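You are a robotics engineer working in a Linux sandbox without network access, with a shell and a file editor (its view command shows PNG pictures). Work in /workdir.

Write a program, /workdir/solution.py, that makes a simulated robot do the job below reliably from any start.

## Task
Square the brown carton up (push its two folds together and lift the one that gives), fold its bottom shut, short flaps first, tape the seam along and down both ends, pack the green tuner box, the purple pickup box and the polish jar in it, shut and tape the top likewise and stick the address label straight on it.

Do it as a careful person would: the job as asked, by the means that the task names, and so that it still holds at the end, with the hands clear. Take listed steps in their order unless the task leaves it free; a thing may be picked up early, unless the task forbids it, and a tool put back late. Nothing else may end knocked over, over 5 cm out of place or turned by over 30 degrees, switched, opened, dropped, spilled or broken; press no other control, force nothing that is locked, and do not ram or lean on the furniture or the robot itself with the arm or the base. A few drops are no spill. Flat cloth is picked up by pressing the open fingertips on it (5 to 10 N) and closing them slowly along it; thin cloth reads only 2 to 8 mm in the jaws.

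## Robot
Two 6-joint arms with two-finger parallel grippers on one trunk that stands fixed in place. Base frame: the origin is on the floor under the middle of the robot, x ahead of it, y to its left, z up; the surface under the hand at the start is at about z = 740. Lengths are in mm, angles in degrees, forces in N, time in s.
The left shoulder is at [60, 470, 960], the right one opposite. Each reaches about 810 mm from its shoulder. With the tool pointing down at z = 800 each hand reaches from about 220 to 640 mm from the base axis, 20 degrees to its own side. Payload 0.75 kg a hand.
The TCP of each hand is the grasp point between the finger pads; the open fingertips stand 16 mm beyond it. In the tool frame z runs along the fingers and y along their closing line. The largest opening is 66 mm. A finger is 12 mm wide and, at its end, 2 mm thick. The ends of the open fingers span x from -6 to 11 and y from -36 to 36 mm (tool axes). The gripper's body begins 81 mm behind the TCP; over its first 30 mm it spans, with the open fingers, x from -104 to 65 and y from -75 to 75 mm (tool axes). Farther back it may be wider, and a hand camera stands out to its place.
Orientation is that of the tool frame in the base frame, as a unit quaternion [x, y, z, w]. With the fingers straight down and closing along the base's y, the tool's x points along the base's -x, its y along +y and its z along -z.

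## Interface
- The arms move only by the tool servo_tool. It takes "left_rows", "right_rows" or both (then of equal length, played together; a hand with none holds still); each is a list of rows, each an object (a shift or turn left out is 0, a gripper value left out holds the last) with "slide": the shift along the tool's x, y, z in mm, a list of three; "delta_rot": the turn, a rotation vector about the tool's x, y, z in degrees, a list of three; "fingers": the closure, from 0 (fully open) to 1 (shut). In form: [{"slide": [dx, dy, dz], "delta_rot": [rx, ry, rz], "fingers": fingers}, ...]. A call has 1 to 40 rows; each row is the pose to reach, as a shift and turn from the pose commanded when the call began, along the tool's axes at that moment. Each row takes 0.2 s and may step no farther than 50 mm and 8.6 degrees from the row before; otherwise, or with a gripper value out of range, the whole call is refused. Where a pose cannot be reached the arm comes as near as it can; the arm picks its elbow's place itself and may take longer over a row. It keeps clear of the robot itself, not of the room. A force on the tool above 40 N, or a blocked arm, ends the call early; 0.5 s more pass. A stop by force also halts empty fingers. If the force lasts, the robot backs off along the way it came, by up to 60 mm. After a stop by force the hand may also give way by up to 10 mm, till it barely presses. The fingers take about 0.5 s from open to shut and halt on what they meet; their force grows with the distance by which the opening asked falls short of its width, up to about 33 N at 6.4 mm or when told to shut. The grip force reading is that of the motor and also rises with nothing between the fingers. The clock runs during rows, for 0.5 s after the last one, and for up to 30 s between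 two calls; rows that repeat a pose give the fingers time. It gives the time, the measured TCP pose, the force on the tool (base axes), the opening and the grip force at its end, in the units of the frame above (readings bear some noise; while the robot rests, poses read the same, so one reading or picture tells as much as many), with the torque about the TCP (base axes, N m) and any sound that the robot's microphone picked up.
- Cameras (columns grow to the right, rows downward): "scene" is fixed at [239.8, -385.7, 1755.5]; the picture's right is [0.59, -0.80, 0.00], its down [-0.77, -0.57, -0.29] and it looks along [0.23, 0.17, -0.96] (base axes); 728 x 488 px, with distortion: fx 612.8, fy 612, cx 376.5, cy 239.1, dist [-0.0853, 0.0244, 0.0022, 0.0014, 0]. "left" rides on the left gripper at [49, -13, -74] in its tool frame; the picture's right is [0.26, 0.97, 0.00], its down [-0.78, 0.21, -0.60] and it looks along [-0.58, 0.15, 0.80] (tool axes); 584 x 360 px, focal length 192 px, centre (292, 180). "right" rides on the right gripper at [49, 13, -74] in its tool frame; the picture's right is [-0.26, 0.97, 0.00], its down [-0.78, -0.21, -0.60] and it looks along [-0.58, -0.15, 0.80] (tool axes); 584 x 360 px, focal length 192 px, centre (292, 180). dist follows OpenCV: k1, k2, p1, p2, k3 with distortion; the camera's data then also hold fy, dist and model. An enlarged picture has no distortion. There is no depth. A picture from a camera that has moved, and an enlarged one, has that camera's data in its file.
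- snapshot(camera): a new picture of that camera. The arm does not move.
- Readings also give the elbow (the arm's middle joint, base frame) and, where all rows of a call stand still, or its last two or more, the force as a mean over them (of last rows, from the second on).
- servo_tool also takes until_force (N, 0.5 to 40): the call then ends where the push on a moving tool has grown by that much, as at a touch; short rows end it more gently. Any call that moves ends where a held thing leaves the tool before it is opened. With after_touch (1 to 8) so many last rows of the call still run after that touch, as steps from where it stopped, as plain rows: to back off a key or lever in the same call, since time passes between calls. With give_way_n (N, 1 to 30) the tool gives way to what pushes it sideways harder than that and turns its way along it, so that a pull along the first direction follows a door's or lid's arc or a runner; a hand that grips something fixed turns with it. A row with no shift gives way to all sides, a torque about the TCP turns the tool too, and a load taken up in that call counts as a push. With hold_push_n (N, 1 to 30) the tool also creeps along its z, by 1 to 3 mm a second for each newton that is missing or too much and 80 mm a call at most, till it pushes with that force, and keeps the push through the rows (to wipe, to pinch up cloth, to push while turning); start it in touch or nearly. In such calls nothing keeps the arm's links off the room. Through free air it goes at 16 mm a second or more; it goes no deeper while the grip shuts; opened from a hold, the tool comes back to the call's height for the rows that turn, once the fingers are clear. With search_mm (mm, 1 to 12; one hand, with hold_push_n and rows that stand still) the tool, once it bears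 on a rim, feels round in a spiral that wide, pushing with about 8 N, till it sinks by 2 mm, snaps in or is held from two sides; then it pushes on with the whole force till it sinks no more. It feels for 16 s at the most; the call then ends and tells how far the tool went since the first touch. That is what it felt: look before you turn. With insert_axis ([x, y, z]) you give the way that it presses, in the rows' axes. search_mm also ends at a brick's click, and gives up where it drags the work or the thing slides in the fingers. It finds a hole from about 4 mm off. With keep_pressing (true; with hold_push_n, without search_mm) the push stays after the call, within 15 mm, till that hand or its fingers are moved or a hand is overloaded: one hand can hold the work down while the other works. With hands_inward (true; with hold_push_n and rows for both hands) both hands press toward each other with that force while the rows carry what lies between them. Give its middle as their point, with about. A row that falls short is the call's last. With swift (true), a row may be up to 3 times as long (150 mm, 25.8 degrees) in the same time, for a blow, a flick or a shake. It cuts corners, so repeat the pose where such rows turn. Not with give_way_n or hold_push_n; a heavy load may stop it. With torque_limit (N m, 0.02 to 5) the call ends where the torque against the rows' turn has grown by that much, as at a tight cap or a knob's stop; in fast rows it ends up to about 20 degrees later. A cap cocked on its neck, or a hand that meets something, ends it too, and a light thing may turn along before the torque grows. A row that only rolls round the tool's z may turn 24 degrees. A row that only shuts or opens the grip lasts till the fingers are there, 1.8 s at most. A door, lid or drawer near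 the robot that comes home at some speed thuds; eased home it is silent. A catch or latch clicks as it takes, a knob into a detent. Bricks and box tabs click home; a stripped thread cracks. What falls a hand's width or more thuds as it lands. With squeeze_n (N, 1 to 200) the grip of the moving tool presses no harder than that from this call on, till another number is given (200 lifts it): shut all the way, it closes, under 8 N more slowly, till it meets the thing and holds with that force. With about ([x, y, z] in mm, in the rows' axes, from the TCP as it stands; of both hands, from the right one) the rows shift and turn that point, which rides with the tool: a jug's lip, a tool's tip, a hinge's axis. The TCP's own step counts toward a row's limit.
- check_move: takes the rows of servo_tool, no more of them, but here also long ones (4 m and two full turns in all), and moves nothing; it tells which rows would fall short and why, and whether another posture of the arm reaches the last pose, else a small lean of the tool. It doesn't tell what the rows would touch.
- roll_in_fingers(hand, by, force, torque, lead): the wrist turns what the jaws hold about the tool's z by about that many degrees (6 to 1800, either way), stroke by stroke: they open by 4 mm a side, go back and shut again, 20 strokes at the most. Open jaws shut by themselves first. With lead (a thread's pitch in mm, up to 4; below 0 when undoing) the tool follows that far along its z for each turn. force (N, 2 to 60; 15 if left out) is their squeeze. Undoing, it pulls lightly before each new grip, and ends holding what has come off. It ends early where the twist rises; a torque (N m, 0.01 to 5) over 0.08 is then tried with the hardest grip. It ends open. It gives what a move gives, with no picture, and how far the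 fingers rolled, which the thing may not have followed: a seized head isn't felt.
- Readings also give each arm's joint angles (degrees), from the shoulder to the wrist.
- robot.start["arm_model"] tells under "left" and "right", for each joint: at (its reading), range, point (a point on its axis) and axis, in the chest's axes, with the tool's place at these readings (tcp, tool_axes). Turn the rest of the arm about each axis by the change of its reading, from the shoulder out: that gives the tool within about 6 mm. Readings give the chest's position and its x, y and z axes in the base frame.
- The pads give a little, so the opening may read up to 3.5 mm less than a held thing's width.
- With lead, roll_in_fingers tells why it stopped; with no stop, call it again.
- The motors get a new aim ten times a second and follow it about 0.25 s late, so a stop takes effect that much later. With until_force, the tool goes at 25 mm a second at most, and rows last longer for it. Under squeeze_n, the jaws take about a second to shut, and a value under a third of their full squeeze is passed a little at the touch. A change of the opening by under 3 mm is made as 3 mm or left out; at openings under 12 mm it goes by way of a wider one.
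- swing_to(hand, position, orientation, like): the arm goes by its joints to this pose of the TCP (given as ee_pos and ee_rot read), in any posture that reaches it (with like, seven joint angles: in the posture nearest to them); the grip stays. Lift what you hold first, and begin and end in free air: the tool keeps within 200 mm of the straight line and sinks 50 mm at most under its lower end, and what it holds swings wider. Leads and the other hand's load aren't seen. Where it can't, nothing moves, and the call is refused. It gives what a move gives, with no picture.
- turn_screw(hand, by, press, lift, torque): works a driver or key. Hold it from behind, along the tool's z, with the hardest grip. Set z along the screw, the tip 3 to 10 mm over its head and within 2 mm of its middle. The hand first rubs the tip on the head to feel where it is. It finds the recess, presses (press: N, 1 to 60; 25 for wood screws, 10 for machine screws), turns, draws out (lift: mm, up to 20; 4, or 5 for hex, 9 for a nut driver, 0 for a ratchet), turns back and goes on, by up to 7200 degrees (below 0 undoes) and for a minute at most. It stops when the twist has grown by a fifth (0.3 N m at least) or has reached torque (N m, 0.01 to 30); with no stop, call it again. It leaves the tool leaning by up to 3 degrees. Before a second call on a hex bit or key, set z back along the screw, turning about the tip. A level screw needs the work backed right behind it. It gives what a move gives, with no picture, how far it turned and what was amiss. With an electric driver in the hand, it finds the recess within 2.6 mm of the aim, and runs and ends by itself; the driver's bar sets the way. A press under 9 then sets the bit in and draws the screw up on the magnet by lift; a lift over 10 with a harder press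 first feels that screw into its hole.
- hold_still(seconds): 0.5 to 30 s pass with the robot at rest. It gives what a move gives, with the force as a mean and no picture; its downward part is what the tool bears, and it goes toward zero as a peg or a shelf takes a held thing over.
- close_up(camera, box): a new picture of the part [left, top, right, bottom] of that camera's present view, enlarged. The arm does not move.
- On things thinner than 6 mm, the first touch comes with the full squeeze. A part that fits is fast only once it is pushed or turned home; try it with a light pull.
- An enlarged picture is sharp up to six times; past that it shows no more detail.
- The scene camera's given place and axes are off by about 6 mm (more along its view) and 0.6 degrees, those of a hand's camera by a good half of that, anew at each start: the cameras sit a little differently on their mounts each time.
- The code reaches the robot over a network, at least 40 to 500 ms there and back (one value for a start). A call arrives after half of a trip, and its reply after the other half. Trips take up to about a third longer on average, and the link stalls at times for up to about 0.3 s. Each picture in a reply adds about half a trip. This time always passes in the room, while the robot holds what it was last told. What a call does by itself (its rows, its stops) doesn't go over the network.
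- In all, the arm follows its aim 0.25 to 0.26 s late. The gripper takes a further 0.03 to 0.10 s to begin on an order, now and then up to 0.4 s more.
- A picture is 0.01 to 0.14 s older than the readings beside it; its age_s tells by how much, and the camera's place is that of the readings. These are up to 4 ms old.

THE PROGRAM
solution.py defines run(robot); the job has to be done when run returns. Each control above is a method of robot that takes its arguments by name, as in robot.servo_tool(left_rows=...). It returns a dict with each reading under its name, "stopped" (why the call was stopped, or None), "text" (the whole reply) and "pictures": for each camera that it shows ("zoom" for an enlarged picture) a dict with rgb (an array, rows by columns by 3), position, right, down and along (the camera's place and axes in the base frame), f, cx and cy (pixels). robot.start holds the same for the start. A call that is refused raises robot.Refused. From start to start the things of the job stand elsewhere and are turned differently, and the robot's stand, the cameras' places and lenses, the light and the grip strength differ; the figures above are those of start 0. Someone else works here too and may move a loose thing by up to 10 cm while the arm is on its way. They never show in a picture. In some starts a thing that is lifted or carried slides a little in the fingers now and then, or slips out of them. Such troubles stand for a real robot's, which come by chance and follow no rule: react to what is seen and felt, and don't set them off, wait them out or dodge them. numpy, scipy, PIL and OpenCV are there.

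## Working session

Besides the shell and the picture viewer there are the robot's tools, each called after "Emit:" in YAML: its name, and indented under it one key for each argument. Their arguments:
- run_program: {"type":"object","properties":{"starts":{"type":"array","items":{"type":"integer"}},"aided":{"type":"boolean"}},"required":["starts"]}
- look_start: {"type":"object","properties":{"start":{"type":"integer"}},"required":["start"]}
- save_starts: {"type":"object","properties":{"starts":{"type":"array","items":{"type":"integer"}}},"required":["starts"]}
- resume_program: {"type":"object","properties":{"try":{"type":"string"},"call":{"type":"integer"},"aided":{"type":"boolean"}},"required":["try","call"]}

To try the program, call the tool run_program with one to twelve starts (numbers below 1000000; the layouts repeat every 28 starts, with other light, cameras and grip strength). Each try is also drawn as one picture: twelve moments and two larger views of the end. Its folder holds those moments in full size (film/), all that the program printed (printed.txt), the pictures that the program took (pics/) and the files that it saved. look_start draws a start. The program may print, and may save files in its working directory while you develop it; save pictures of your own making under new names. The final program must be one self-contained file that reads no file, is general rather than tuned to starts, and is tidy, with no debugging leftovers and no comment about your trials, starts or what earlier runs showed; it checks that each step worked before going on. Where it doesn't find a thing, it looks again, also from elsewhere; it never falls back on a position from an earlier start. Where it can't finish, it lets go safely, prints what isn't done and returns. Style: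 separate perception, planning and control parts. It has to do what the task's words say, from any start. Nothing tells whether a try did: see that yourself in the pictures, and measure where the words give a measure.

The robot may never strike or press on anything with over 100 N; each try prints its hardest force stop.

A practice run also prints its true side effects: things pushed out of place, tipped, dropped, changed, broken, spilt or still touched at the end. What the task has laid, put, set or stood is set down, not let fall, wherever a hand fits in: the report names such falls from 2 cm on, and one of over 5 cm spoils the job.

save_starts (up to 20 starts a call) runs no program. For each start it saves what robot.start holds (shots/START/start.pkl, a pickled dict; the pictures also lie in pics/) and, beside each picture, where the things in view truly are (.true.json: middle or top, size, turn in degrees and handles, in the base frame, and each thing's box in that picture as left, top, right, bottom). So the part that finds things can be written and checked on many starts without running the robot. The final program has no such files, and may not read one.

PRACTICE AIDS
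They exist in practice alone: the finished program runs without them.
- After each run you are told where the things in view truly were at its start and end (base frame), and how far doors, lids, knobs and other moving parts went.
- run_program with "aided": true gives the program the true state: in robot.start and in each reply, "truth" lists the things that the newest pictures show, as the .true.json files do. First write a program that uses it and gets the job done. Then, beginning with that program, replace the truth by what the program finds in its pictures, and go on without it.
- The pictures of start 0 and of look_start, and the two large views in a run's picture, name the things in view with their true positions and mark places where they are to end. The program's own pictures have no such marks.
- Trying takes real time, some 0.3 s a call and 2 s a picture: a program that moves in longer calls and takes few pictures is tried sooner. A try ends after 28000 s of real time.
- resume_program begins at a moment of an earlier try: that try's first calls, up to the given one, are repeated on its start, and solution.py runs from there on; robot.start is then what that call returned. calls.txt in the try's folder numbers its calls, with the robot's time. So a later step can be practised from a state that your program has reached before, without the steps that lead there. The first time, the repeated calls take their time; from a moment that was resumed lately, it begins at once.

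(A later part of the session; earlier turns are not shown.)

```bash
cd /workdir; cat dev/base.py
```

```text
import copy
import re

import numpy as np
import cv2
from scipy.optimize import least_squares
from scipy.spatial.transform import Rotation

HANDS = ('left', 'right')
SIDE = {'left': 1.0, 'right': -1.0}
TABLE = 740.0
X, Y, Z = np.eye(3)


def vec(*a):
    return np.array(a, float)


def unit(v):
    v = np.asarray(v, float)
    return v / np.linalg.norm(v)


def rot(axis, deg):
    return Rotation.from_rotvec(unit(axis) * np.radians(deg)).as_matrix()


def rotvec(R):
    return np.degrees(Rotation.from_matrix(R).as_rotvec())


def from_rotvec(v):
    return Rotation.from_rotvec(np.radians(v)).as_matrix()


def pose(p=(0, 0, 0), R=None):
    T = np.eye(4)
    T[:3, 3] = p
    if R is not None:
        T[:3, :3] = R
    return T


def inv(T):
    return pose(-T[:3, :3].T @ T[:3, 3], T[:3, :3].T)


def apply(T, P):
    return np.asarray(P, float) @ T[:3, :3].T + T[:3, 3]


def shifted(T, d):
    return pose(T[:3, 3] + d, T[:3, :3])


def aim(along, closing):
    """Tool axes with the fingers along one direction and the jaws' line nearest to another."""
    z = unit(along)
    y = unit(np.asarray(closing, float) - z * np.dot(closing, z))
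    return np.column_stack([np.cross(y, z), y, z])


def blend(A, B, t):
    return pose(A[:3, 3] * (1 - t) + B[:3, 3] * t,
                A[:3, :3] @ from_rotvec(t * rotvec(A[:3, :3].T @ B[:3, :3])))


def gap(A, B):
    return np.linalg.norm(A[:3, 3] - B[:3, 3]), np.linalg.norm(rotvec(A[:3, :3].T @ B[:3, :3]))


LOW = vec(-175, -104, 2, -175, -105, -175)
HIGH = vec(175, 70, 178, 175, 126, 175)
UPPER, FORE, HAND = vec(60, 0, 300), 300.0, 200.0


def rz(d):
    c, s = np.cos(np.radians(d)), np.sin(np.radians(d))
    return np.array([[c, -s, 0], [s, c, 0], [0, 0, 1.0]])


def ry(d):
    c, s = np.cos(np.radians(d)), np.sin(np.radians(d))
    return np.array([[c, 0, s], [0, 1.0, 0], [-s, 0, c]])


def links(hand, q):
    """Frames of the upper arm, the forearm, the wrist and the tool."""
    s = SIDE[hand]
    base = rz(-s * q[0])
    upper = pose((60, 470 * s, 960), base @ ry(q[1]))
    fore = pose(apply(upper, UPPER), base @ ry(q[1] + q[2]))
    wrist = pose(apply(fore, (0, 0, FORE)), fore[:3, :3] @ rz(-s * q[3]) @ ry(q[4]))
    tool = pose(apply(wrist, (0, 0, HAND)), wrist[:3, :3] @ rz(-s * q[5]))
    return upper, fore, wrist, tool


def forward(hand, q):
    return links(hand, q)[3]


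def postures(hand, T):
    """Joint angles that give a tool pose, whether within the joints' ranges or not."""
    s = SIDE[hand]
    w = T[:3, 3] - HAND * T[:3, 2] - (60, 470 * s, 960)
    q1 = -s * np.degrees(np.arctan2(w[1], w[0]))
    r, a = np.hypot(w[0], w[1]), np.linalg.norm(UPPER)
    d = np.hypot(r, w[2])
    c = (d * d - a * a - FORE * FORE) / (2 * a * FORE)
    if abs(c) > 1:
        return []
    bend = np.arccos(c)
    lean = np.arctan2(r, w[2]) - np.arctan2(FORE * np.sin(bend), a + FORE * np.cos(bend))
    crank = np.arctan2(UPPER[0], UPPER[2])
    q2, q3 = np.degrees(lean - crank), np.degrees(bend + crank)
    M = (rz(-s * q1) @ ry(q2 + q3)).T @ T[:3, :3]
    out = []
    for k in (1, -1):
        q5 = k * np.degrees(np.arccos(np.clip(M[2, 2], -1, 1)))
        q4 = np.degrees(np.arctan2(k * M[1, 2], k * M[0, 2]))
        q6 = np.degrees(np.arctan2(k * M[2, 1], -k * M[2, 0]))
        out.append(vec(q1, q2, q3, -s * q4, q5, -s * q6))
    return out


def margin(q):
    return float(np.min(np.minimum(q - LOW, HIGH - q)))


def posture(hand, T):
    """The joint angles for a tool pose, with the wrist bent the usual way if its ranges allow."""
    for q in postures(hand, T):
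        if margin(q) > 0:
            return q
    raise Trouble('the %s hand cannot reach' % hand)


def line(A, B, mm=30.0, deg=7.0):
    d, a = gap(A, B)
    n = max(1, int(np.ceil(max(d / mm, a / deg))))
    return [blend(A, B, (i + 1) / n) for i in range(n)]


class Trouble(Exception):
    """A step that did not work."""


def follow(hand, path, q):
    """The joint angles along a path for an arm that begins at q; None where it is out of reach."""
    out = []
    for T in path:
        qs = postures(hand, T)
        if not qs:
            return None
        q = min(qs, key=lambda c: np.abs(c - q)[3:].sum())
        out.append(q)
    return np.array(out)


STIFFNESS = vec(2.5, 5.0, 4.0, 1.0, 1.5, 0.5)


def torques(hand, q, loads):
    """Joint torques in N m from forces, each given as (link, point in the link's frame, force)."""
    frames, s = links(hand, q), SIDE[hand]
    upper, fore, wrist, tool = frames
    axes = np.array([-s * Z, upper[:3, 1], upper[:3, 1], -s * fore[:3, 2], wrist[:3, 1], -s * tool[:3, 2]])
    points = np.array([F[:3, 3] for F in (upper, upper, fore, wrist, wrist, tool)])
    total = np.zeros(6)
    for link, point, force in loads:
        n = (2, 4, 5, 6)[link]
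        total[:n] += (axes * np.cross(apply(frames[link], point) - points, force)).sum(1)[:n] / 1000
    return total


WEIGHTS = [(0, (20, 0, 205), -7.75 * Z), (1, (0, 0, 186), -7.16 * Z), (2, (0, 0, 46), -1.13 * Z), (3, (-5, 0, -90), -5.89 * Z)]


def refined(hand, q, position):
    """Joint readings, made to agree with the finer reading of the hand's position."""
    p = forward(hand, q)[:3, 3]
    J = np.column_stack([(forward(hand, q + 0.1 * e)[:3, 3] - p) / 0.1 for e in np.eye(6)])
    return q + J.T @ np.linalg.solve(J @ J.T + np.eye(3), np.asarray(position, float) - p)


class Arm:
    """One arm: where it truly is, where it is wanted, and the order that makes up for offsets, sag and friction."""

    def __init__(self, hand):
        self.hand = hand
        self.offset = np.zeros(6)
        self.bias = np.zeros(6)
        self.drag = np.zeros(6)
        self.push, self.point, self.load = np.zeros(3), vec(0, 0, 16), []
        self.read = self.want = self.sent = None
        self.in_step = False

    @property
    def q(self):
        return self.read + self.offset

    @property
    def at(self):
        return forward(self.hand, self.q)

    @property
    def goal(self):
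        return forward(self.hand, self.want)

    @property
    def lag(self):
        return self.goal[:3, 3] - self.at[:3, 3]

    def stay(self):
        self.want, self.sent, self.drag, self.push = self.q, forward(self.hand, self.read), np.zeros(6), np.zeros(3)
        self.in_step = False

    def order(self, q, drag, push):
        weight = torques(self.hand, q, WEIGHTS)
        sag = vec(0, 0.17, -0.1, 0, 0, 0) - vec(0, 0.25, 0, 0.79, 1.0, 0) * weight
        friction = vec(0.2, 0.56 + 0.07 * abs(weight[1]), 0.4, 0.23, 0.24, 0.2)
        effort = torques(self.hand, q, [(3, self.point, push)] + self.load) / STIFFNESS
        return np.clip(q - self.offset + sag + effort + self.bias + drag * friction, LOW + 0.3, HIGH - 0.3)

    def orders(self, qs, pushes):
        want, drag, out = self.want, self.drag, []
        for q, push in zip(qs, pushes):
            drag = np.clip(drag + (q - want) / 0.25, -1, 1)
            want = q
            out.append((want, drag, push, forward(self.hand, self.order(q, drag, push))))
        return out


class Rig:
    """The two arms, driven by true poses."""

    def __init__(self, robot):
        self.robot = robot
        self.arm = {h: Arm(h) for h in HANDS}
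        self.take(robot.start)
        for arm in self.arm.values():
            arm.stay()

    def take(self, reply):
        self.reply = reply
        for h, arm in self.arm.items():
            arm.read = refined(h, np.delete(np.array(reply[h + '_joint angles'], float), 2), reply[h + '_ee_pos'])
            arm.force = np.array(reply.get(h + '_mean force', reply[h + '_force']), float)
            arm.width = reply[h + '_grip_width']
        return reply

    def goal(self, hand):
        return self.arm[hand].goal

    def at(self, hand):
        return self.arm[hand].at

    def play(self, paths, fingers=None, **options):
        """Takes the hands through their poses, one pose a row."""
        joints = {}
        for h, path in paths.items():
            qs = follow(h, path, self.arm[h].want)
            if qs is None or min(margin(q) for q in qs) < 0 or np.abs(np.diff(np.vstack([self.arm[h].want, qs]), axis=0)).max() > 90:
                print('unreachable', h, None if qs is None else np.vstack([self.arm[h].want, qs]).round().astype(int))
                raise Trouble('the %s hand cannot reach' % h)
            joints[h] = list(qs)
        return self.drive(joints, fingers, **options)

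    def drive(self, joints, fingers=None, push=None, loose=False, **options):
        """Plays joint angles; push gives the force that a hand is to exert at the end, or one for each row."""
        n, plan = max(len(qs) for qs in joints.values()), {}
        for h, qs in joints.items():
            arm = self.arm[h]
            forces = np.asarray((push or {}).get(h, arm.push), float)
            forces = np.linspace(arm.push, forces, n + 1)[1:] if forces.ndim == 1 else forces
            plan[h] = arm.orders(qs + qs[-1:] * (n - len(qs)), forces)
        steps, grips, last = [], [], {h: self.arm[h].sent for h in plan}
        for i in range(n):
            k = max(len(line(last[h], plan[h][i][3], 48.0, 8.3)) for h in plan)
            steps += [{h: (*plan[h][i][:3], blend(last[h], plan[h][i][3], (j + 1) / k)) for h in plan} for j in range(k)]
            grips += [{h: {'fingers': float(np.ravel(f)[min(i, np.size(f) - 1)])} for h, f in (fingers or {}).items()}] * k
            last = {h: plan[h][i][3] for h in plan}
        first = 0
        while first < len(steps):
            part, rows = steps[first:first + 40], {}
            for h in plan:
                moves = [inv(self.arm[h].sent) @ step[h][3] for step in part]
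                rows[h + '_rows'] = [{'slide': D[:3, 3].tolist(), 'delta_rot': rotvec(D[:3, :3]).tolist(), **grip.get(h, {})}
                                     for D, grip in zip(moves, grips[first:])]
            reply = self.take(self.robot.servo_tool(**rows, **options))
            stop = reply['stopped']
            row = re.search(r'row (\d+)', stop or '')
            done = min(int(row.group(1)), len(part)) if row else len(part)
            first += done
            for h in plan:
                arm = self.arm[h]
                arm.want, arm.drag, arm.push, arm.sent = part[done - 1][h]
                if stop and (len(plan) == 1 or h in stop or not row):
                    arm.stay()
            if stop and not (loose and 'left the tool' in stop):
                break
        return reply

    def move(self, hand, *targets, mm=30.0, deg=7.0, fingers=None, push=None, **options):
        path = route(self.goal(hand), targets, mm, deg)
        return self.play({hand: path}, None if fingers is None else {hand: fingers}, push=None if push is None else {hand: push}, **options)

    def touch(self, hand, way, distance, give=4.0, step=3.0):
        """Steps on from free air till the hand stays behind by give; tells whether it met something."""
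        arm, way = self.arm[hand], unit(way)
        least = np.inf
        for _ in range(int(np.ceil(distance / step))):
            self.move(hand, shifted(arm.goal, step * way))
            least = min(least, arm.lag @ way)
            if self.reply['stopped'] or arm.lag @ way > least + give:
                return True
        return False

    def both(self, L, R, mm=30.0, deg=7.0, fingers=None, **options):
        ends = {'left': L, 'right': R}
        n = max(len(line(self.goal(h), T, mm, deg)) for h, T in ends.items())
        return self.play({h: [blend(self.goal(h), T, (i + 1) / n) for i in range(n)] for h, T in ends.items()}, fingers, **options)

    def grip(self, hand, closure, rows=3, **options):
        return self.drive({hand: [self.arm[hand].want] * rows}, {hand: closure}, **options)

    def swing(self, hand, q):
        arm = self.arm[hand]
        drag = np.clip((q - arm.q) / 0.25, -1, 1)
        order = arm.order(q, drag, np.zeros(3))
        T = forward(hand, order)
        reply = self.take(self.robot.swing_to(hand=hand, position=T[:3, 3].tolist(), like=np.insert(order, 2, 0.0).tolist(),
                                              orientation=Rotation.from_matrix(T[:3, :3]).as_quat().tolist()))
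        arm.want, arm.drag, arm.push, arm.sent, arm.in_step = q, drag, np.zeros(3), T, True
        if reply['stopped']:
            arm.stay()
        return reply

    def trim(self, hand):
        """In free air: takes what the arm still lags, as under a load, into its later orders."""
        arm = self.arm[hand]
        arm.bias = np.clip(arm.bias + arm.want - arm.q, -6, 6)


def route(A, targets, mm=30.0, deg=7.0):
    path = []
    for B in targets:
        path += line(A, B, mm, deg)
        A = B
    return path


def tip_pose(P, R):
    """The tool pose that has the fingertips' middle at P."""
    return pose(np.asarray(P, float) - 16.0 * R[:, 2], R)
```

```bash
cd /workdir; cat dev/shape.py dev/dbg.py; cat mk.py all.sh lg.sh
```

```text
def lattice(xs, ys, zs):
    return np.array(np.meshgrid(xs, ys, zs), float).reshape(3, -1).T


def cuboid(size, middle=(0, 0, 0)):
    return lattice(*[(-s / 2, s / 2) for s in size]) + middle


def cylinder(radius, low, high, n=20):
    a = np.linspace(0, 2 * np.pi, n, endpoint=False)
    return np.array([(radius * np.cos(t), radius * np.sin(t), z) for t in a for z in (low, high)])


def place(x, y, yaw, z=TABLE):
    return pose((x, y, z), rz(yaw))


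def heading(v):
    return np.degrees(np.arctan2(v[1], v[0]))


def wrapped(angle, period=360.0):
    return (angle + period / 2) % period - period / 2


LENGTH, WIDTH, WALL, FLAP, CARD = 240.0, 170.0, 101.0, 85.5, 3.5
SIDES = ('left', 'front', 'right', 'back')


def wall_frames(corner):
    """Frames in the middle of the carton's walls (x along the wall, y inward, z toward the upper flaps) and their lengths.

    The carton's own frame has x along the seam toward the left and y toward the front wall; corner is 90 when it is square.
    """
    c, s = WIDTH / 2 * np.cos(np.radians(corner)), WIDTH / 2 * np.sin(np.radians(corner))
    ends = np.array([(LENGTH / 2 - c, -s, 0), (LENGTH / 2 + c, s, 0), (c - LENGTH / 2, s, 0), (-LENGTH / 2 - c, -s, 0)])
    return [(pose((a + b) / 2, rz(heading(b - a))) @ pose((0, -CARD / 2, 0)), length)
            for a, b, length in zip(ends, np.roll(ends, -1, axis=0), (WIDTH, LENGTH) * 2)]


def hinge_height(length):
    return 51.0 if length == LENGTH else 47.0


def carton_solids(K, corner, upper, lower):
    """The twelve panels of the carton; upper and lower give the angles by which its flaps are folded in."""
    out = []
    for (F, length), up, down in zip(wall_frames(corner), upper, lower):
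        h = hinge_height(length)
        out.append(apply(K @ F, cuboid((length, CARD, 2 * h))))
        for k, angle in ((1, up), (-1, down)):
            c, s = np.cos(np.radians(angle)), np.sin(np.radians(angle))
            panel = cuboid((length - 3, CARD, FLAP), (0, 0, FLAP / 2)) @ np.array([[1, 0, 0], [0, c, -s], [0, s, c]])
            out.append(apply(K @ F, (panel + (0, 0, h)) * (1, 1, k)))
    return out


def lying_frame(x, y, yaw, corner):
    """The carton's frame when its front wall lies at this place on the table, the bottom flaps toward the robot."""
    c, s = WIDTH / 2 * np.cos(np.radians(corner)), WIDTH / 2 * np.sin(np.radians(corner))
    return place(x, y, yaw) @ pose((0, -c, CARD + s), np.column_stack([Y, -Z, -X]))


class Carton:
    """The carton: values are x, y, its turn, its corner's angle and the angles of the upper flaps; z tells how it stands."""

    name = 'carton'
    LYING, BOTTOM_UP, TOP_UP = TABLE, TABLE + 136.5, TABLE + 53.5

    def __init__(self, values=None, z=TABLE):
        self.values, self.z = None if values is None else np.array(values, float), z

    @property
    def base(self):
        return place(*self.values[:3])

    @property
    def frame(self):
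        x, y, yaw, corner = self.values[:4]
        return lying_frame(x, y, yaw, corner) if self.z == self.LYING else place(x, y, yaw + 90, self.z)

    @property
    def seam(self):
        """The frame in the middle of the upper opening, at the height of the short flaps' hinges."""
        return self.frame @ pose((0, 0, hinge_height(WIDTH)))

    def hinge(self, side):
        """The frame on an upper flap's hinge: x along it, y inward, z up."""
        F, length = wall_frames(self.values[3])[SIDES.index(side)]
        return self.frame @ F @ pose((0, 0, hinge_height(length)))

    @property
    def solids(self):
        return carton_solids(self.frame, self.values[3], self.values[4:], [90.0 * (self.z == self.TOP_UP)] * 4)

    def parts(self, values):
        return {'brown': Carton(values, self.z).solids}

    @property
    def blocks(self):
        P = apply(inv(self.base), np.vstack(self.solids))
        return [Block(self.base @ pose((P.min(0) + P.max(0)) / 2), np.ptp(P, axis=0))]


ITEMS = {'green tuner box': (115.0, 50.0, 34.0), 'purple pickup box': (90.0, 52.0, 38.0), 'polish jar': (52.0, 52.0, 42.0)}
FEEDER, LABEL = (120.0, 118.0, 75.0), (46.0, 76.0, 0.4)
EASEL = pose(R=ry(30))
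HANDLE = cuboid((129, 18, 29), (-125, -24, 0))
ROLL = cylinder(52.5, -23, 25, 24) + (0, 1.5, 0)
ROLLER = vec(105.7, -62.3, 0)
GUN = np.vstack([cylinder(54, -29, 29, 8), lattice((94, 118), (-74, -38), (-29, 29)), lattice((-193, -130), (-33, -11), (-18, 18))])


def item_solids(name, T):
    size = ITEMS[name]
    return [apply(T, cylinder(size[0] / 2, 0, size[2]) if name == 'polish jar' else cuboid(size, (0, 0, size[2] / 2)))]


def finger_points(opening, side):
    return np.vstack([lattice((-3 - 0.25 * d, 11 + 0.24 * d), [side * (opening / 2 + w) for w in (0, 2 + 0.36 * d)], (16 - d,))
                      for d in (0, 20, 42, 65)])


BODY = np.vstack([lattice((-25, 25), (-75, -38, 0, 38, 75), (-72, -97)),
                  lattice((-104, -65), (-22, 22), (-81, -108, -135)),
                  lattice((45, 66), (-22, 22), (-66, -86)),
                  lattice((-32, 32), (-28, 28), (-120, -160, -200, -225))])
FOREARM = lattice((-30, 30), (-30, 30), (0, 75, 150, 225, 290))


def hand_points(opening=66.0):
    """Points on the outside of a hand, in the tool frame."""
    return np.vstack([finger_points(opening, -1), finger_points(opening, 1), BODY])


class Block:
    """An obstacle: a box given by the pose of its middle and its size."""

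    def __init__(self, T, size):
        self.T, self.half = T, np.asarray(size, float) / 2

    def distance(self, points):
        d = np.abs((points - self.T[:3, 3]) @ self.T[:3, :3]) - self.half
        return np.linalg.norm(np.maximum(d, 0), axis=-1) + np.minimum(d.max(axis=-1), 0)

    @property
    def corners(self):
        return apply(self.T, cuboid(2 * self.half))


def standing_block(T, size):
    return Block(T @ pose((0, 0, size[2] / 2)), size)


SHELF = 833.0
PLATFORM = Block(pose((-120, 0, SHELF - 200)), (600, 1180, 400))
POST = Block(pose((-250, 0, 1200)), (240, 240, 800))
TOP = Block(pose((600, 0, TABLE - 100)), (900, 2400, 200))


def column(hand):
    return Block(pose((60, 470 * SIDE[hand], 900)), (150, 150, 180))


def arm_blocks(hand, q):
    upper, fore, _, tool = links(hand, q)
    return [Block(upper @ pose((15, 0, 150)), (110, 80, 380)), Block(fore @ pose((0, 0, 150)), (70, 75, 340)),
            Block(tool @ pose((-19, 0, -105)), (172, 50, 75)), Block(tool @ pose((0, 0, -85)), (52, 152, 30)),
            Block(tool @ pose((0, 0, -28)), (44, 100, 88)), Block(tool @ pose((0, 0, -165)), (66, 60, 130))]


def direction(azimuth, down=0.0):
    return rz(azimuth) @ ry(down) @ X


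def level(azimuth, down, roll=0.0):
    """Tool axes with the fingers pointing this way and the jaws level, the camera under them; then rolled."""
    return aim(direction(azimuth, down), direction(azimuth + 90)) @ rz(roll)


def leaning(way, angle):
    """The direction that leans from straight down toward a level direction by this angle."""
    return -Z * np.cos(np.radians(angle)) + unit(way) * np.sin(np.radians(angle))
import pickle, time, sys, builtins, base64, traceback
np.set_printoptions(precision=1, suppress=True, linewidth=200)
_log=open('log.txt','w')
def print(*a,**k):
    builtins.print(*a,**k,file=_log); _log.flush()
def I(v): return ','.join('%d'%round(x) for x in v)
BY_START={}; RESUME=None; STAGES=[]; TRUTH={}; JOB=None; VERBOSE=False
_notes=open('notes.txt','w')
_states=open('states.pkl','wb')
STOPS_SEEN=[]
class Proxy:
    def __init__(s,robot): s._r=robot; s.start=robot.start; s.n=0
    def __getattr__(s,k):
        f=getattr(s._r,k)
        def g(*a,**kw):
            r=f(*a,**kw); s.n+=1
            t=r.get('truth',[]); t=t if isinstance(t,list) else t.get('things',[])
            for x in t: TRUTH[x['name'].replace('brown carton ','').replace(' flap','')]=dict(x,n=s.n)
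            if r.get('stopped'):
                print('   !%d %s'%(s.n,r['stopped'][:80]))
                if 'force' in r['stopped']:
                    STOPS_SEEN.append(s.n)
                    if len([n for n in STOPS_SEEN if n>s.n-12])==2: raise Trouble('dev: force stops')
            for l in r['text'].split('\n'):
                if l.startswith('heard'): (l.replace('rip','').strip(', ')!='heard:') and print('   ',s.n,l[:60])
                elif k in('servo_tool','swing_to') and l.strip() and not l.startswith(('left','right','t:','chest','stop')): _notes.write('%d %s\n'%(s.n,l)); _notes.flush()
            return r
        return g
def truth(tag='',fresh=True,cam='scene'):
    n0=JOB.rig.robot.n-(0 if fresh else 6)
    if fresh: JOB.rig.robot.snapshot(camera=cam)
    T={k:t for k,t in TRUTH.items() if t['n']>n0}; g=lambda n: '%d'%T[n]['now'] if n in T else '-'; o=[]
    if 'brown carton' in T: t=T['brown carton']; o.append('C %s y%s t%s'%(I(t['centre']),t.get('yaw'),t.get('tilt')))
    o.append('wall '+(g('right wall') if 'right wall' in T else g('left wall')))
    for e in ('bottom','top'):
        v=[g('%s %s'%(k,e)) for k in ('left','right','front','back')]
        if any(x not in '-0' for x in v): o.append(e[0].upper()+'lrfb '+','.join(v))
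    print('     ~',tag,'; '.join(o))
def show(tag='',*hands):
    rig=JOB.rig; r=rig.reply; s='[%s] #%d t=%.0f'%(tag,rig.robot.n,r['t'])
    for h in hands or HANDS:
        A=rig.arm[h]
        s+=' | %s %s lag %s F %s w %.0f'%(h[0].upper(),I(apply(A.at,(0,0,16))),I(A.lag),I(A.force),A.width)+(' q '+I(A.q) if margin(A.q)<15 or A.q[2]<45 else '')
    print(s)
def zoom(P,half,cam='scene'):
    v=JOB.sight.view(cam); u=v.project(np.asarray(P,float)); T=v.pose(); h=max(30,half*v.f[0]/max(30,(P-T[:3,3])@T[:3,2])); H,W=v.rgb.shape[:2]; h=min(h,H/2); w=h*W/H
    x,y=np.clip(u[0],w,W-w),np.clip(u[1],h,H-h); JOB.rig.robot.close_up(camera=cam,box=[int(x-w),int(y-h),int(x+w),int(y+h)])
TRUE={'tape gun':'red tape gun','flat carton':'brown carton'}
def err(t):
    x=TRUTH.get(TRUE.get(t.name,t.name))
    if x is None or t.values is None: return '?'
    p=np.array(x['centre'][:2],float); y=x['yaw']+(90 if t.name in('flat carton','label feeder') else 0)
    if t.name=='tape gun': p=p+(rz(y)@vec(36,8,0))[:2]
    return I([*(t.values[:2]-p),0 if 'jar' in t.name else wrapped(t.values[2]-y,180)])
_locate=locate
def locate(views,thing,middle,reach):
    ok=_locate(views,thing,middle,reach)
    if not ok or VERBOSE: print('   locate #%d'%JOB.rig.robot.n,thing.name,ok,err(thing))
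    return ok
def dump(name):
    j=JOB; d={k:v for k,v in j.__dict__.items() if k not in('rig','sight','things')}
    import io
    st=dict(name=name,n=j.rig.robot.n,arms={h:a.__dict__ for h,a in j.rig.arm.items()},optics=j.sight.optics.__dict__,things={k:(t.values,t.z) for k,t in j.things.items()},job=freeze(d),truth=TRUTH)
    pickle.dump(st,_states); _states.flush()
def freeze(x):
    if isinstance(x,dict): return {k:freeze(v) for k,v in x.items()}
    if isinstance(x,list): return [freeze(v) for v in x]
    if type(x).__name__ in('Block','Carton'): return ('obj',type(x).__name__,x.__dict__)
    return x
def thaw(x):
    if isinstance(x,dict): return {k:thaw(v) for k,v in x.items()}
    if isinstance(x,list): return [thaw(v) for v in x]
    if isinstance(x,tuple) and len(x)==3 and isinstance(x[0],str) and x[0]=='obj':
        o=object.__new__(globals()[x[1]]); o.__dict__.update(x[2]); return o
    return x
def restore(robot,st):
    global JOB
    JOB=j=Job(Proxy(robot))
    if st:
        for h in HANDS: j.rig.arm[h].__dict__.update(st['arms'][h])
        j.sight.optics.__dict__.update(st['optics']); j.__dict__.update(thaw(st['job'])); TRUTH.update(st['truth']); j.rig.robot.n=st['n']
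        for k,(v,z) in st['things'].items(): j.things[k].values,j.things[k].z=v,z
    return j
def run(robot):
    j=restore(robot,pickle.loads(base64.b64decode(RESUME)) if RESUME else None)
    for name in BY_START.get(tuple(robot.start['left_ee_pos']),STAGES):
        t=time.process_time()
        try: (globals()[name](j) if name.startswith('x_') else getattr(j,name)())
        except Exception as e:
            print('FAILED',name,'#%d'%j.rig.robot.n,repr(e),' < '.join('%s:%d'%(f.name,f.lineno) for f in traceback.extract_tb(e.__traceback__)[::-1][:5])); truth('end'); show('end')
            builtins.print('FAILED',name,repr(e))
            if type(robot).__name__=='Mock': raise
            return
        if name=='survey': print('  err',' '.join('%s %s'%(k[:5],err(t)) for k,t in j.things.items() if 'carton' not in k),'carton',true_carton(),'|',j.rig.arm['left'].offset,j.rig.arm['right'].offset)
        truth('%s done #%d t=%.0f cpu %.0f:'%(name,j.rig.robot.n+1,j.rig.reply['t'],time.process_time()-t)); dump(name)
_moves=open('moves.pkl','wb'); _drive=Rig.drive
def _d(self,joints,*a,**k):
    r=_drive(self,joints,*a,**k)
    for h in joints:
        A=self.arm[h]
        if not r['stopped']: pickle.dump(dict(h=h,want=A.want,drag=A.drag,q=A.q,read=A.read,cmd=A.order(A.want,A.drag,A.push),push=A.push,F=A.force,w=A.width,n=self.robot.n,step=joints[h][-1]-joints[h][-2] if len(joints[h])>1 else 0*A.want),_moves); _moves.flush()
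    return r
Rig.drive=_d

def true_carton():
    t=TRUTH.get('brown carton'); c=JOB.carton
    if t is None or t['n']<JOB.rig.robot.n-4: return '?'
    p=np.array(t['centre'],float); yaw=t['yaw']+90
    w=TRUTH.get('right wall') or TRUTH.get('left wall'); a=w['now']
    if c.z!=Carton.LYING: p=p+rz(yaw)@vec(88.5*np.sin(np.radians(a)),-85*np.cos(np.radians(a)),0)*(1 if c.z==Carton.BOTTOM_UP else -1)
    return I([*(c.values[:2]-p[:2]),wrapped(c.values[2]-yaw,180),c.values[3]-a])
_fit_carton=fit_carton; LAST=[]
def fit_carton(*a,**k):
    r=_fit_carton(*a,**k); LAST.append('%.2f'%r[1]); return r
_see=Job.see_carton
def see(self,*a,**k):
    LAST.clear()
    try: return _see(self,*a,**k)
    finally: print('   see #%d'%self.rig.robot.n,*LAST,I(self.carton.values),'err',true_carton())
Job.see_carton=see

TRIES=3
def show_gun(U):
    rig=JOB.rig; A=rig.arm['right']; g=inv(U)@A.at@inv(GUN_GRASP)
    print('  gun #%d %s phi %.0f lag %s F %s w %.0f'%(rig.robot.n,I(apply(g,ROLLER)),np.degrees(np.arctan2(-g[0,0],-g[2,0])),I(A.lag@U[:3,:3]),I(A.force@U[:3,:3]),A.width))

def x_label(j):
    global SLOPES_L,label_place,plan_label
    SLOPES_L=(47,); c=j.carton; p=apply(c.base,(0,-20,0)); fake=standing((p[0],p[1],51),TABLE+7.5-SURFACE-47); _p=plan_label; _l=label_place
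    label_place=lambda c,s:_l(fake,s); plan_label=lambda f,c,b:_p(f,fake,b); j.label()
def x_label2(j):
    global PINCHES
    PINCHES=((10,-35),); x_label(j)
#!/usr/bin/env python3
"""mk.py stage,stage,... [extra files] [@try_start:stage] [-v] -> solution.py"""
import sys,glob,pickle,base64
files='base shape eye find geo plan job dbg'.split(); res=None; tail=''
for a in sys.argv[2:]:
    if a.startswith('@'): res=a[1:].split(':')
    elif '=' in a:
        n,st=a.split('='); tail+='BY_START[%r]=%r\n'%(tuple(pickle.load(open('/workdir/shots/%s/start.pkl'%n,'rb'))['left_ee_pos']),st.split(','))
    elif a=='-v': tail+='VERBOSE=True\n'
    else: files.append(a)
src='\n\n'.join(open('/workdir/dev/'+a+'.py').read() for a in files)+'\nSTAGES=%r\n'%sys.argv[1].split(',')+tail
if res:
    t,s=res[0].split('_'); d='/workdir/runs/%03d_start%s'%(int(t),s); best=None
    with open(d+'/states.pkl','rb') as f:
        try:
            while True:
                st=pickle.load(f)
                if st['name']==res[1]: best=st
        except EOFError: pass
    print('resume',d,'state n',best['n'],'first call',open(d+'/calls.txt').readline().strip())
    src+='RESUME=%r\n'%base64.b64encode(pickle.dumps(best))
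open('/workdir/solution.py','w').write(src)
compile(src,'solution.py','exec')
#!/bin/bash
./mk.py survey,clear_table,square_up,stand_up,close_flaps,tape,wipe_tail,turn_over,move_to_work,pack,close_flaps,tape,wipe_tail,label "$@"
#!/bin/bash
# lg.sh [run number] [width]: logs of the last run
n=${1:-$(ls /workdir/runs | tail -1 | cut -c1-3)}
for d in /workdir/runs/${n}_*; do echo "== $(basename $d)"; cut -c1-${2:-200} $d/log.txt; grep -v -E '^$|^FAILED' $d/printed.txt | tail -3 | cut -c1-200; done
```

```bash
cd /workdir; grep -n "^def \|^[A-Z_, ]* = " dev/plan.py | cut -c1-150; sed -n '/^GUN_GRASP/,/^def plan_turning/p' dev/plan.py
```

```text
1:def grasps_of(name):
9:def item_points(name):
14:def way_up(hand, T, held, blocks):
20:def above(T, height=105.0):
25:def pick_cost(hand, T, blocks):
29:def jaws_level(R):
35:def stop_pose(F, azimuth, flip):
41:def notch_pose(F, corner, preload=0.0, rise=0.0):
43:    R = aim(leaning(Y, 25), Y)
48:def lying(F, corner):
52:def edge_points(solids):
56:def room_for(carton, blocks):
61:OVERBENT = 134.0
64:STOPS = [(azimuth, flip) for azimuth in (-105, -90, -75, -60) for flip in (180, 0)]
67:def stop_cost(F, way, blocks):
68:    T = stop_pose(F, *way)
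73:def overbend_cost(F, slide, blocks):
79:def squarings(F, blocks):
87:def plan_flat(here, blocks):
101:def tipped(F, W, angle):
111:def tipping_pose(F, W, angle, grasp, back=0.0, turn=0.0):
117:def tipping_path(F, W, grasp):
122:def standing(spot, z=Carton.BOTTOM_UP):
126:def plan_tipping(F, blocks):
139:def fingertip_pose(P, R, toward):
144:def reaching(U, point, way, toward=-Z):
149:def on_flap(H, angle, height, along=0.0):
154:def flap_pose(H, grasp, angle, turn, opening=CARD, height=62.0):
162:def fold_stages(pinched, end):
169:def flap_block(carton, side, angle=0.0, depth=80.0):
174:def short_fold_cost(carton, side, grasp, blocks):
175:    H = carton.hinge(side)
182:SHORT_FOLD = 104.0
183:SHORT_GRASPS = [(along, lean, roll) for along in (-20, -10, 0, 10, 20) for lean in (-15, 0, 15) for roll in (0, 180)]
184:BACK_GRASPS = [(90, lean, 180) for lean in (42, 45, 48)]
185:HOLDS = [(-x, -lean, 0, 0) for x, lean in ((99, 34), (97, 38), (95, 42))]
186:FROM_ABOVE, FROM_THE_END = vec(0, 0, 73), vec(-50, 0, 12)
187:LEVERED, PINCH_FOLD = 24.0, 55.0
190:FLATTENING = [(56, 56, CARD), (61, 60, CARD), (62, 56, 8), (63, 49, 13), (64, 42, 18), (66, 34, 24), (68, 26, 30), (71, 18, 37),
192:TILTING = [(83, -3, 48), (87, -9, 48), (91, -14, 48)]
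193:SHUTTING = [(91, -14, 39), (91, -14, 30), (91, -13, 21), (91, -9, 12), (91, -4, 5), (91, 0, 0)]
194:STRADDLING = [(83, 0, 48), (87, 0, 48), (91, 0, 48)]
195:SURFACE = 5.75
198:def body_block(carton):
202:def crease_torque(angle, length):
207:def lever_pose(H, grasp, turn, opening=22.0):
212:def left_push(H, grasp, angle, radius=39.0, opening=40.0):
217:def low_pinch(H, grasp, angle, opening=CARD, back=0.0):
219:    T = flap_pose(H, grasp, angle, angle, height=4) @ pose((0, 0, -back))
223:def back_flap_path(carton, grasp):
225:    H = carton.hinge('back')
230:def back_flap_cost(carton, grasp, blocks):
237:def high_pinch(H, grasp, angle, turn, opening=CARD):
239:    P = pose(on_flap(H, angle, 60, grasp[0]))
243:def front_flap_path(carton, grasp):
248:def front_flap_cost(carton, grasp, blocks):
254:def pin_path(carton, pin):
259:def plan_pin(carton, blocks):
271:def plan_high_pinch(carton, pin, blocks):
284:GUN_GRASP = pose((-80, -22.5, -3), ry(-29.5) @ np.diag([1.0, -1, -1]))
287:TAPE_UP = [(-160, -60, -25, 0, 0), (-140, -60, -25, 0, 0), (-133, -52, -25, 0, 0), (-131, -28, -25, 5, 2), (-131, 0, -25, 5, 3),
289:TAPE_ALONG = [(10, 16, -12, 3, -10), (60, 16, -12, 3, -10), (108, 16, -10, 3, -10), (122, 16, -4, 3, -8)]
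292:def tape_off(slope):
302:def gun_pose(U, x, z, lean, y=0.0):
305:    R = np.column_stack([down, np.cross(Y, down), Y])
309:def gun_path(U, rows):
313:def gun_strain(path):
319:def tape_cost(carton, slope):
323:SLOPES = (30, 40, 50, 60)
326:def plan_steadying(carton, slope, blocks):
333:        T = reaching(carton.seam, (option[0], -68, SURFACE), option[1:])
342:def wipe_path(U, down):
347:def wipe_cost(carton, down, blocks):
352:WIPES = (15, 25, 35, 45)
355:def plan_work(z, blocks, near):
371:BALANCE = pose((0, 0, 15))
374:def carrying(M, hand, slope, roll):
377:    R = level(heading(inward), slope, roll)
382:def turning_over(start, middle, end, sense):
392:def carrying_path(rows, hand, first, last, roll):
399:def plan_turning(carton, blocks):
425:FLOOR = TABLE + 8.3
426:PACKING = {'polish jar': (-58, 0), 'green tuner box': (48, 0), 'purple pickup box': (48, ITEMS['green tuner box'][2])}
429:def wall_blocks(carton):
434:def packed_frame(carton, name, turn):
439:def packing_path(T):
443:def packing_cost(hand, T, blocks):
448:def packings(hand, carton, name, blocks):
462:ON_FEEDER = pose((-60, 0, FEEDER[2]))
465:def label_pose(F, pinch, slope, back=0.0, up=0.0):
471:def peeling_path(F, pinch, slope):
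475:def laying_path(F, pinch, slope):
483:def label_place(carton, shift):
487:def plan_label(feeder, carton, blocks):
509:SLOPES_L = (18, 26, 34, 44)
510:PINCHES = ((0, 20), (0, 0), (0, -20), (10, -35), (20, -50), (20, -65))
513:def plan_dabbing(F, laid):
GUN_GRASP = pose((-80, -22.5, -3), ry(-29.5) @ np.diag([1.0, -1, -1]))

# The roller's way by the seam, in rows of x, z, the handle's lean, and the push along x and z.
TAPE_UP = [(-160, -60, -25, 0, 0), (-140, -60, -25, 0, 0), (-133, -52, -25, 0, 0), (-131, -28, -25, 5, 2), (-131, 0, -25, 5, 3),
           (-131, 14, -22, 4, 4), (-131, 26, -15, 3, 4), (-115, 26, -10, 3, 0), (-100, 19, -10, 3, -8), (-40, 16, -12, 3, -10)]
TAPE_ALONG = [(10, 16, -12, 3, -10), (60, 16, -12, 3, -10), (108, 16, -10, 3, -10), (122, 16, -4, 3, -8)]


def tape_off(slope):
    """The roller goes round the last edge and draws a tail out at this slope; then the handle leans back, so that the blade cuts."""
    def row(angle, length, lean, pull):
        c, s = np.cos(np.radians(angle)), np.sin(np.radians(angle))
        return 123.5 + length * c + 12 * s, SURFACE - length * s + 12 * c, lean, pull * c, -pull * s

    return ([row(slope / 2, 0, slope / 2 - 14, 3), row(slope, 4, slope - 24, 3), row(slope, 66, slope - 24, 3)],
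            [row(slope, 68, slope - 36, 3), row(slope, 72, slope - 48, 3), row(slope, 80, slope - 56, 3)])


def gun_pose(U, x, z, lean, y=0.0):
    """The tool pose that has the gun's roller at a point by the seam, its handle leaning toward the left end."""
    down = -(ry(lean) @ Z)
    R = np.column_stack([down, np.cross(Y, down), Y])
    return U @ pose(vec(x, y, z) - R @ ROLLER, R) @ GUN_GRASP


def gun_path(U, rows):
    return [gun_pose(U, *row[:3]) for row in rows]


def gun_strain(path):
    """With the gun's weight in the hand, the elbow has to stay well bent."""
    qs = follow('right', path, postures('right', path[0])[0]) if ease('right', path) > 0 else None
    return 99.0 if qs is None else strain('right', path) + shortfall(qs[:, 2].min(), 62, 45)


def tape_cost(carton, slope):
    return gun_strain(gun_path(carton.seam, TAPE_UP[::3] + TAPE_ALONG[1::2] + sum(tape_off(slope), []))) + (60 - slope) / 40


SLOPES = (30, 40, 50, 60)


def plan_steadying(carton, slope, blocks):
    """Where the left hand presses on the back flap while the gun goes by."""
    path = gun_path(carton.seam, TAPE_ALONG + sum(tape_off(slope), []))
    path = route(path[0], path[1:], 20, 10)
    gun = [Block(T @ inv(GUN_GRASP) @ pose(middle), size) for T in path for size, middle in (((108, 108, 58), (0, 0, 0)), ((70, 60, 58), (85, -46, 0)))]

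    def cost(option):
        T = reaching(carton.seam, (option[0], -68, SURFACE), option[1:])
        return (strain('left', [shifted(T, 40 * Z), T]) + shortfall(clearance([T], gun, 0), 20, 8) + shortfall(clearance([T], blocks, 0), 25, 8)
                + option[0] / 200 + (50 - option[2]) / 80)

    x, *way = best([(x, azimuth, down, roll) for x in (30, 55, 80) for azimuth in (130, 140, 150) for down in (30, 40, 50) for roll in (0,)],
                   cost, 'steady the carton')
    return (x, -68, SURFACE), way


def wipe_path(U, down):
    """The left hand's fingertips come down on the tape's loose tail and smooth it on to the end wall."""
    return [reaching(U, (x, 0, z), (180, down, 0), -X) for x, z in ((140, 55), (129, 16), (123, -4), (122, -25), (122, -66), (150, -66))]


def wipe_cost(carton, down, blocks):
    path = wipe_path(carton.seam, down)
    return strain('left', path) + shortfall(clearance(path, blocks + [TOP], 20), 20, 6) + abs(down - 25) / 50


WIPES = (15, 25, 35, 45)


def plan_work(z, blocks, near):
    """The place where both hands can fold and tape the standing carton."""
    def cost(spot):
        carton = standing(spot, z)
        total = shortfall(room_for(carton, blocks), 40, 12) + shortfall(spot[0], 410, 380) + np.hypot(*np.subtract(spot[:2], near)) / 600
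        for part in (lambda: min(back_flap_cost(carton, grasp, blocks) for grasp in BACK_GRASPS), lambda: min(tape_cost(carton, s) for s in SLOPES),
                     lambda: min(front_flap_cost(carton, grasp, blocks) for grasp in HOLDS),
                     lambda: min(wipe_cost(carton, down, blocks) for down in WIPES)):
            total += part() if total < 12 else 0
        return total

    spot = best([(x, y, turn) for x in (380, 400, 420, 440) for y in range(-220, -90, 20) for turn in (30, 37, 44, 51, 58)], cost, 'find room to work', 12)
    print('plan work', spot, '%.1f' % cost(spot))
    return spot


BALANCE = pose((0, 0, 15))


def carrying(M, hand, slope, roll):
    """A hand's open fingertips on an end wall; M is the carton's balance point, with z toward its open top."""
    inward = -SIDE[hand] * X
    R = level(heading(inward), slope, roll)
    edge = 6 * np.clip(4 * R[:, 0] @ inward, -1, 1) * level(heading(inward), 0, roll)[:, 0]
    return M @ fingertip_pose(edge - 123.5 * inward, R, inward)


def turning_over(start, middle, end, sense):
    """The carton's balance point as it is lifted, rolled over and set down, with the hands' shares of their first and last slope."""
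    lifted, turned = shifted(start, 36 * Z), middle @ pose(R=rot(X, 180))
    rows = [(T, -1, 0) for T in [start] + line(start, lifted, 9.1)]
    rows += [(blend(lifted, turned, t), t - 1, 0) for t in np.linspace(0, 1, 21)[1:]]
    rows += [(middle @ pose(R=rot(X, sense * a)), 0, 0) for a in np.linspace(180, 0, 33)[1:]]
    rows += [(blend(middle, shifted(end, 40 * Z), t), 0, t) for t in np.linspace(0, 1, 21)[1:]]
    return rows + [(shifted(end, z * Z), 0, 1) for z in (28, 17, 8, 0)]


def carrying_path(rows, hand, first, last, roll):
    """The pose that a hand comes from, its poses on the carton, and the pose that it leaves to."""
    path = [carrying(M, hand, a * first + b * last, roll) for M, a, b in rows]
    ends = [shifted(path[i], 45 * Z + 20 * SIDE[hand] * rows[i][0][:3, 0]) for i in (0, -1)]
    return ends[:1] + path + ends[1:]


def plan_turning(carton, blocks):
```

```bash
cd /workdir; tail -32 runs/065_start32/log.txt | cut -c1-200; ls runs/065_start32 runs/065_start32/pics | tail -40
```

```text
plan 60 (30, -68, 5.75) [130, 40, 0]
[gun] #228 t=385 | R 426,-567,855 lag 2,-2,7 F -1,2,-14 w 22
   gun err -1,-14,-1
  gun #231 -127,-3,-24 phi -25 lag -4,2,-4 F -5,0,-12 w 22
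  gun #232 -32,2,16 phi -13 lag -6,0,1 F -9,-11,5 w 22
[steady] #235 t=407 | L 450,-93,939 lag 2,0,-3 F -3,2,16 w 0
  gun #236 62,-2,19 phi 2 lag 40,-3,-8 F -26,7,-6 w 27
     ~  C 345,-202,876 y-48.0 t90; wall 89; Blrfb 90,-,53,90; Tlrfb -1,0,7,-
  gun #238 178,2,-46 phi 33 lag -3,-3,-3 F 0,-3,0 w 22
  gun #241 178,2,-51 phi 22 lag -4,-1,3 F 10,-13,-5 w 22
  gun #242 190,-2,-42 phi 9 lag -11,-1,-9 F 12,-12,1 w 22
  gun #243 201,-5,-36 phi 1 lag -17,-2,-20 F 13,-11,6 w 22
     ~  C 346,-203,876 y-48.0 t90; wall 89; Blrfb 90,90,56,90; Tlrfb -1,0,7,-
     ~ tape done #256 t=440 cpu 1: C 347,-203,876 y-48.0 t90; wall 89; Blrfb 87,87,52,52; Tlrfb -1,0,5,-
   see #262 0.66 0.66 409,-145,39,90,90,89,90,90 err 5,-10,-2,0
[wiped] #268 t=470 | L 334,-50,860 lag -2,-1,-3 F -2,2,6 w 20 | R 436,-179,930 lag -2,7,-2 F 2,-3,18 w 66
     ~  C 337,-196,876 y-49.0 t90; wall 89; Blrfb 90,90,90,90; Tlrfb -1,-,-,0
     ~ wipe_tail done #273 t=474 cpu 1: C 335,-194,876 y-50.0 t90; wall 89; Blrfb 87,87,53,52; Tlrfb -1,-,5,0
plan (420, -130, 20) {'left': (20, 35, 180), 'right': (32, 20, 0)}
   see #278 0.61 0.61 411,-150,38,88,90,89,90,90 err 3,-11,0,-2
[held] #281 t=500 | L 335,-53,868 lag 1,1,-1 F -14,18,4 w 66 | R 488,-254,859 lag 2,1,-1 F 20,-9,-5 w 66
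     ~  C 340,-195,876 y-51.0 t90; wall 89; Blrfb 87,87,52,52; Tlrfb -1,0,-,0
[turning] #283 t=505 | L 418,-7,955 lag 2,0,-2 F -8,14,3 w 66 | R 419,-254,942 lag 1,0,1 F 10,-11,-9 w 66
     ~  C 329,-122,914 y-88.0 t90; wall 89; Blrfb 87,87,52,51; Tlrfb -1,0,5,-
[turning] #285 t=512 | L 417,-8,947 lag 3,2,-4 F -11,16,4 w 66 | R 421,-254,951 lag -1,1,2 F 10,-11,-9 w 66
     ~  C 499,-120,982 y-89.0 t89; wall 89; Blrfb 87,87,50,50; Tlrfb -1,0,5,-
[turning] #287 t=518 | L 374,-11,811 lag 2,3,-6 F -9,18,6 w 66 | R 462,-247,816 lag 0,1,-3 F -9,-13,6 w 66
     ~  C 490,-92,843 y-69.0 t90; wall 89; Blrfb 87,87,53,52; Tlrfb -1,0,5,-
   see #306 0.39 0.39 0.39 0.39 0.48 0.48 420,-130,20,90,0,0,0,0 err 14,-8,-1,0
FAILED turn_over #306 Trouble('the carton is not to be seen') see_carton:1721 < see:2304 < turn_over:2112 < run:2274
     ~ end C 489,-91,843 y-69.0 t90; wall 89; Blrfb 87,87,-,52; Tlrfb -1,0,5,0
[end] #307 t=544 | L 328,48,1087 lag 0,0,0 F -4,5,-2 w 66 | R 332,-232,1118 lag -1,-1,4 F 1,0,-5 w 66
300_scene.json
300_scene.png
302_left.json
302_left.png
304_scene.json
304_scene.png
307_left.json
307_left.png
308_right.json
308_right.png
309_scene.json
309_scene.png
313_scene.json
313_scene.png
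315_scene.json
315_scene.png
317_scene.json
317_scene.png
319_scene.json
319_scene.png
325_left.json
325_left.png
326_right.json
326_right.png
327_scene.json
327_scene.png
330_left.json
330_left.png
331_right.json
331_right.png
332_scene.json
332_scene.png
334_left.json
334_left.png
336_right.json
336_right.png
337_scene.json
337_scene.png
338_scene.json
338_scene.png
```

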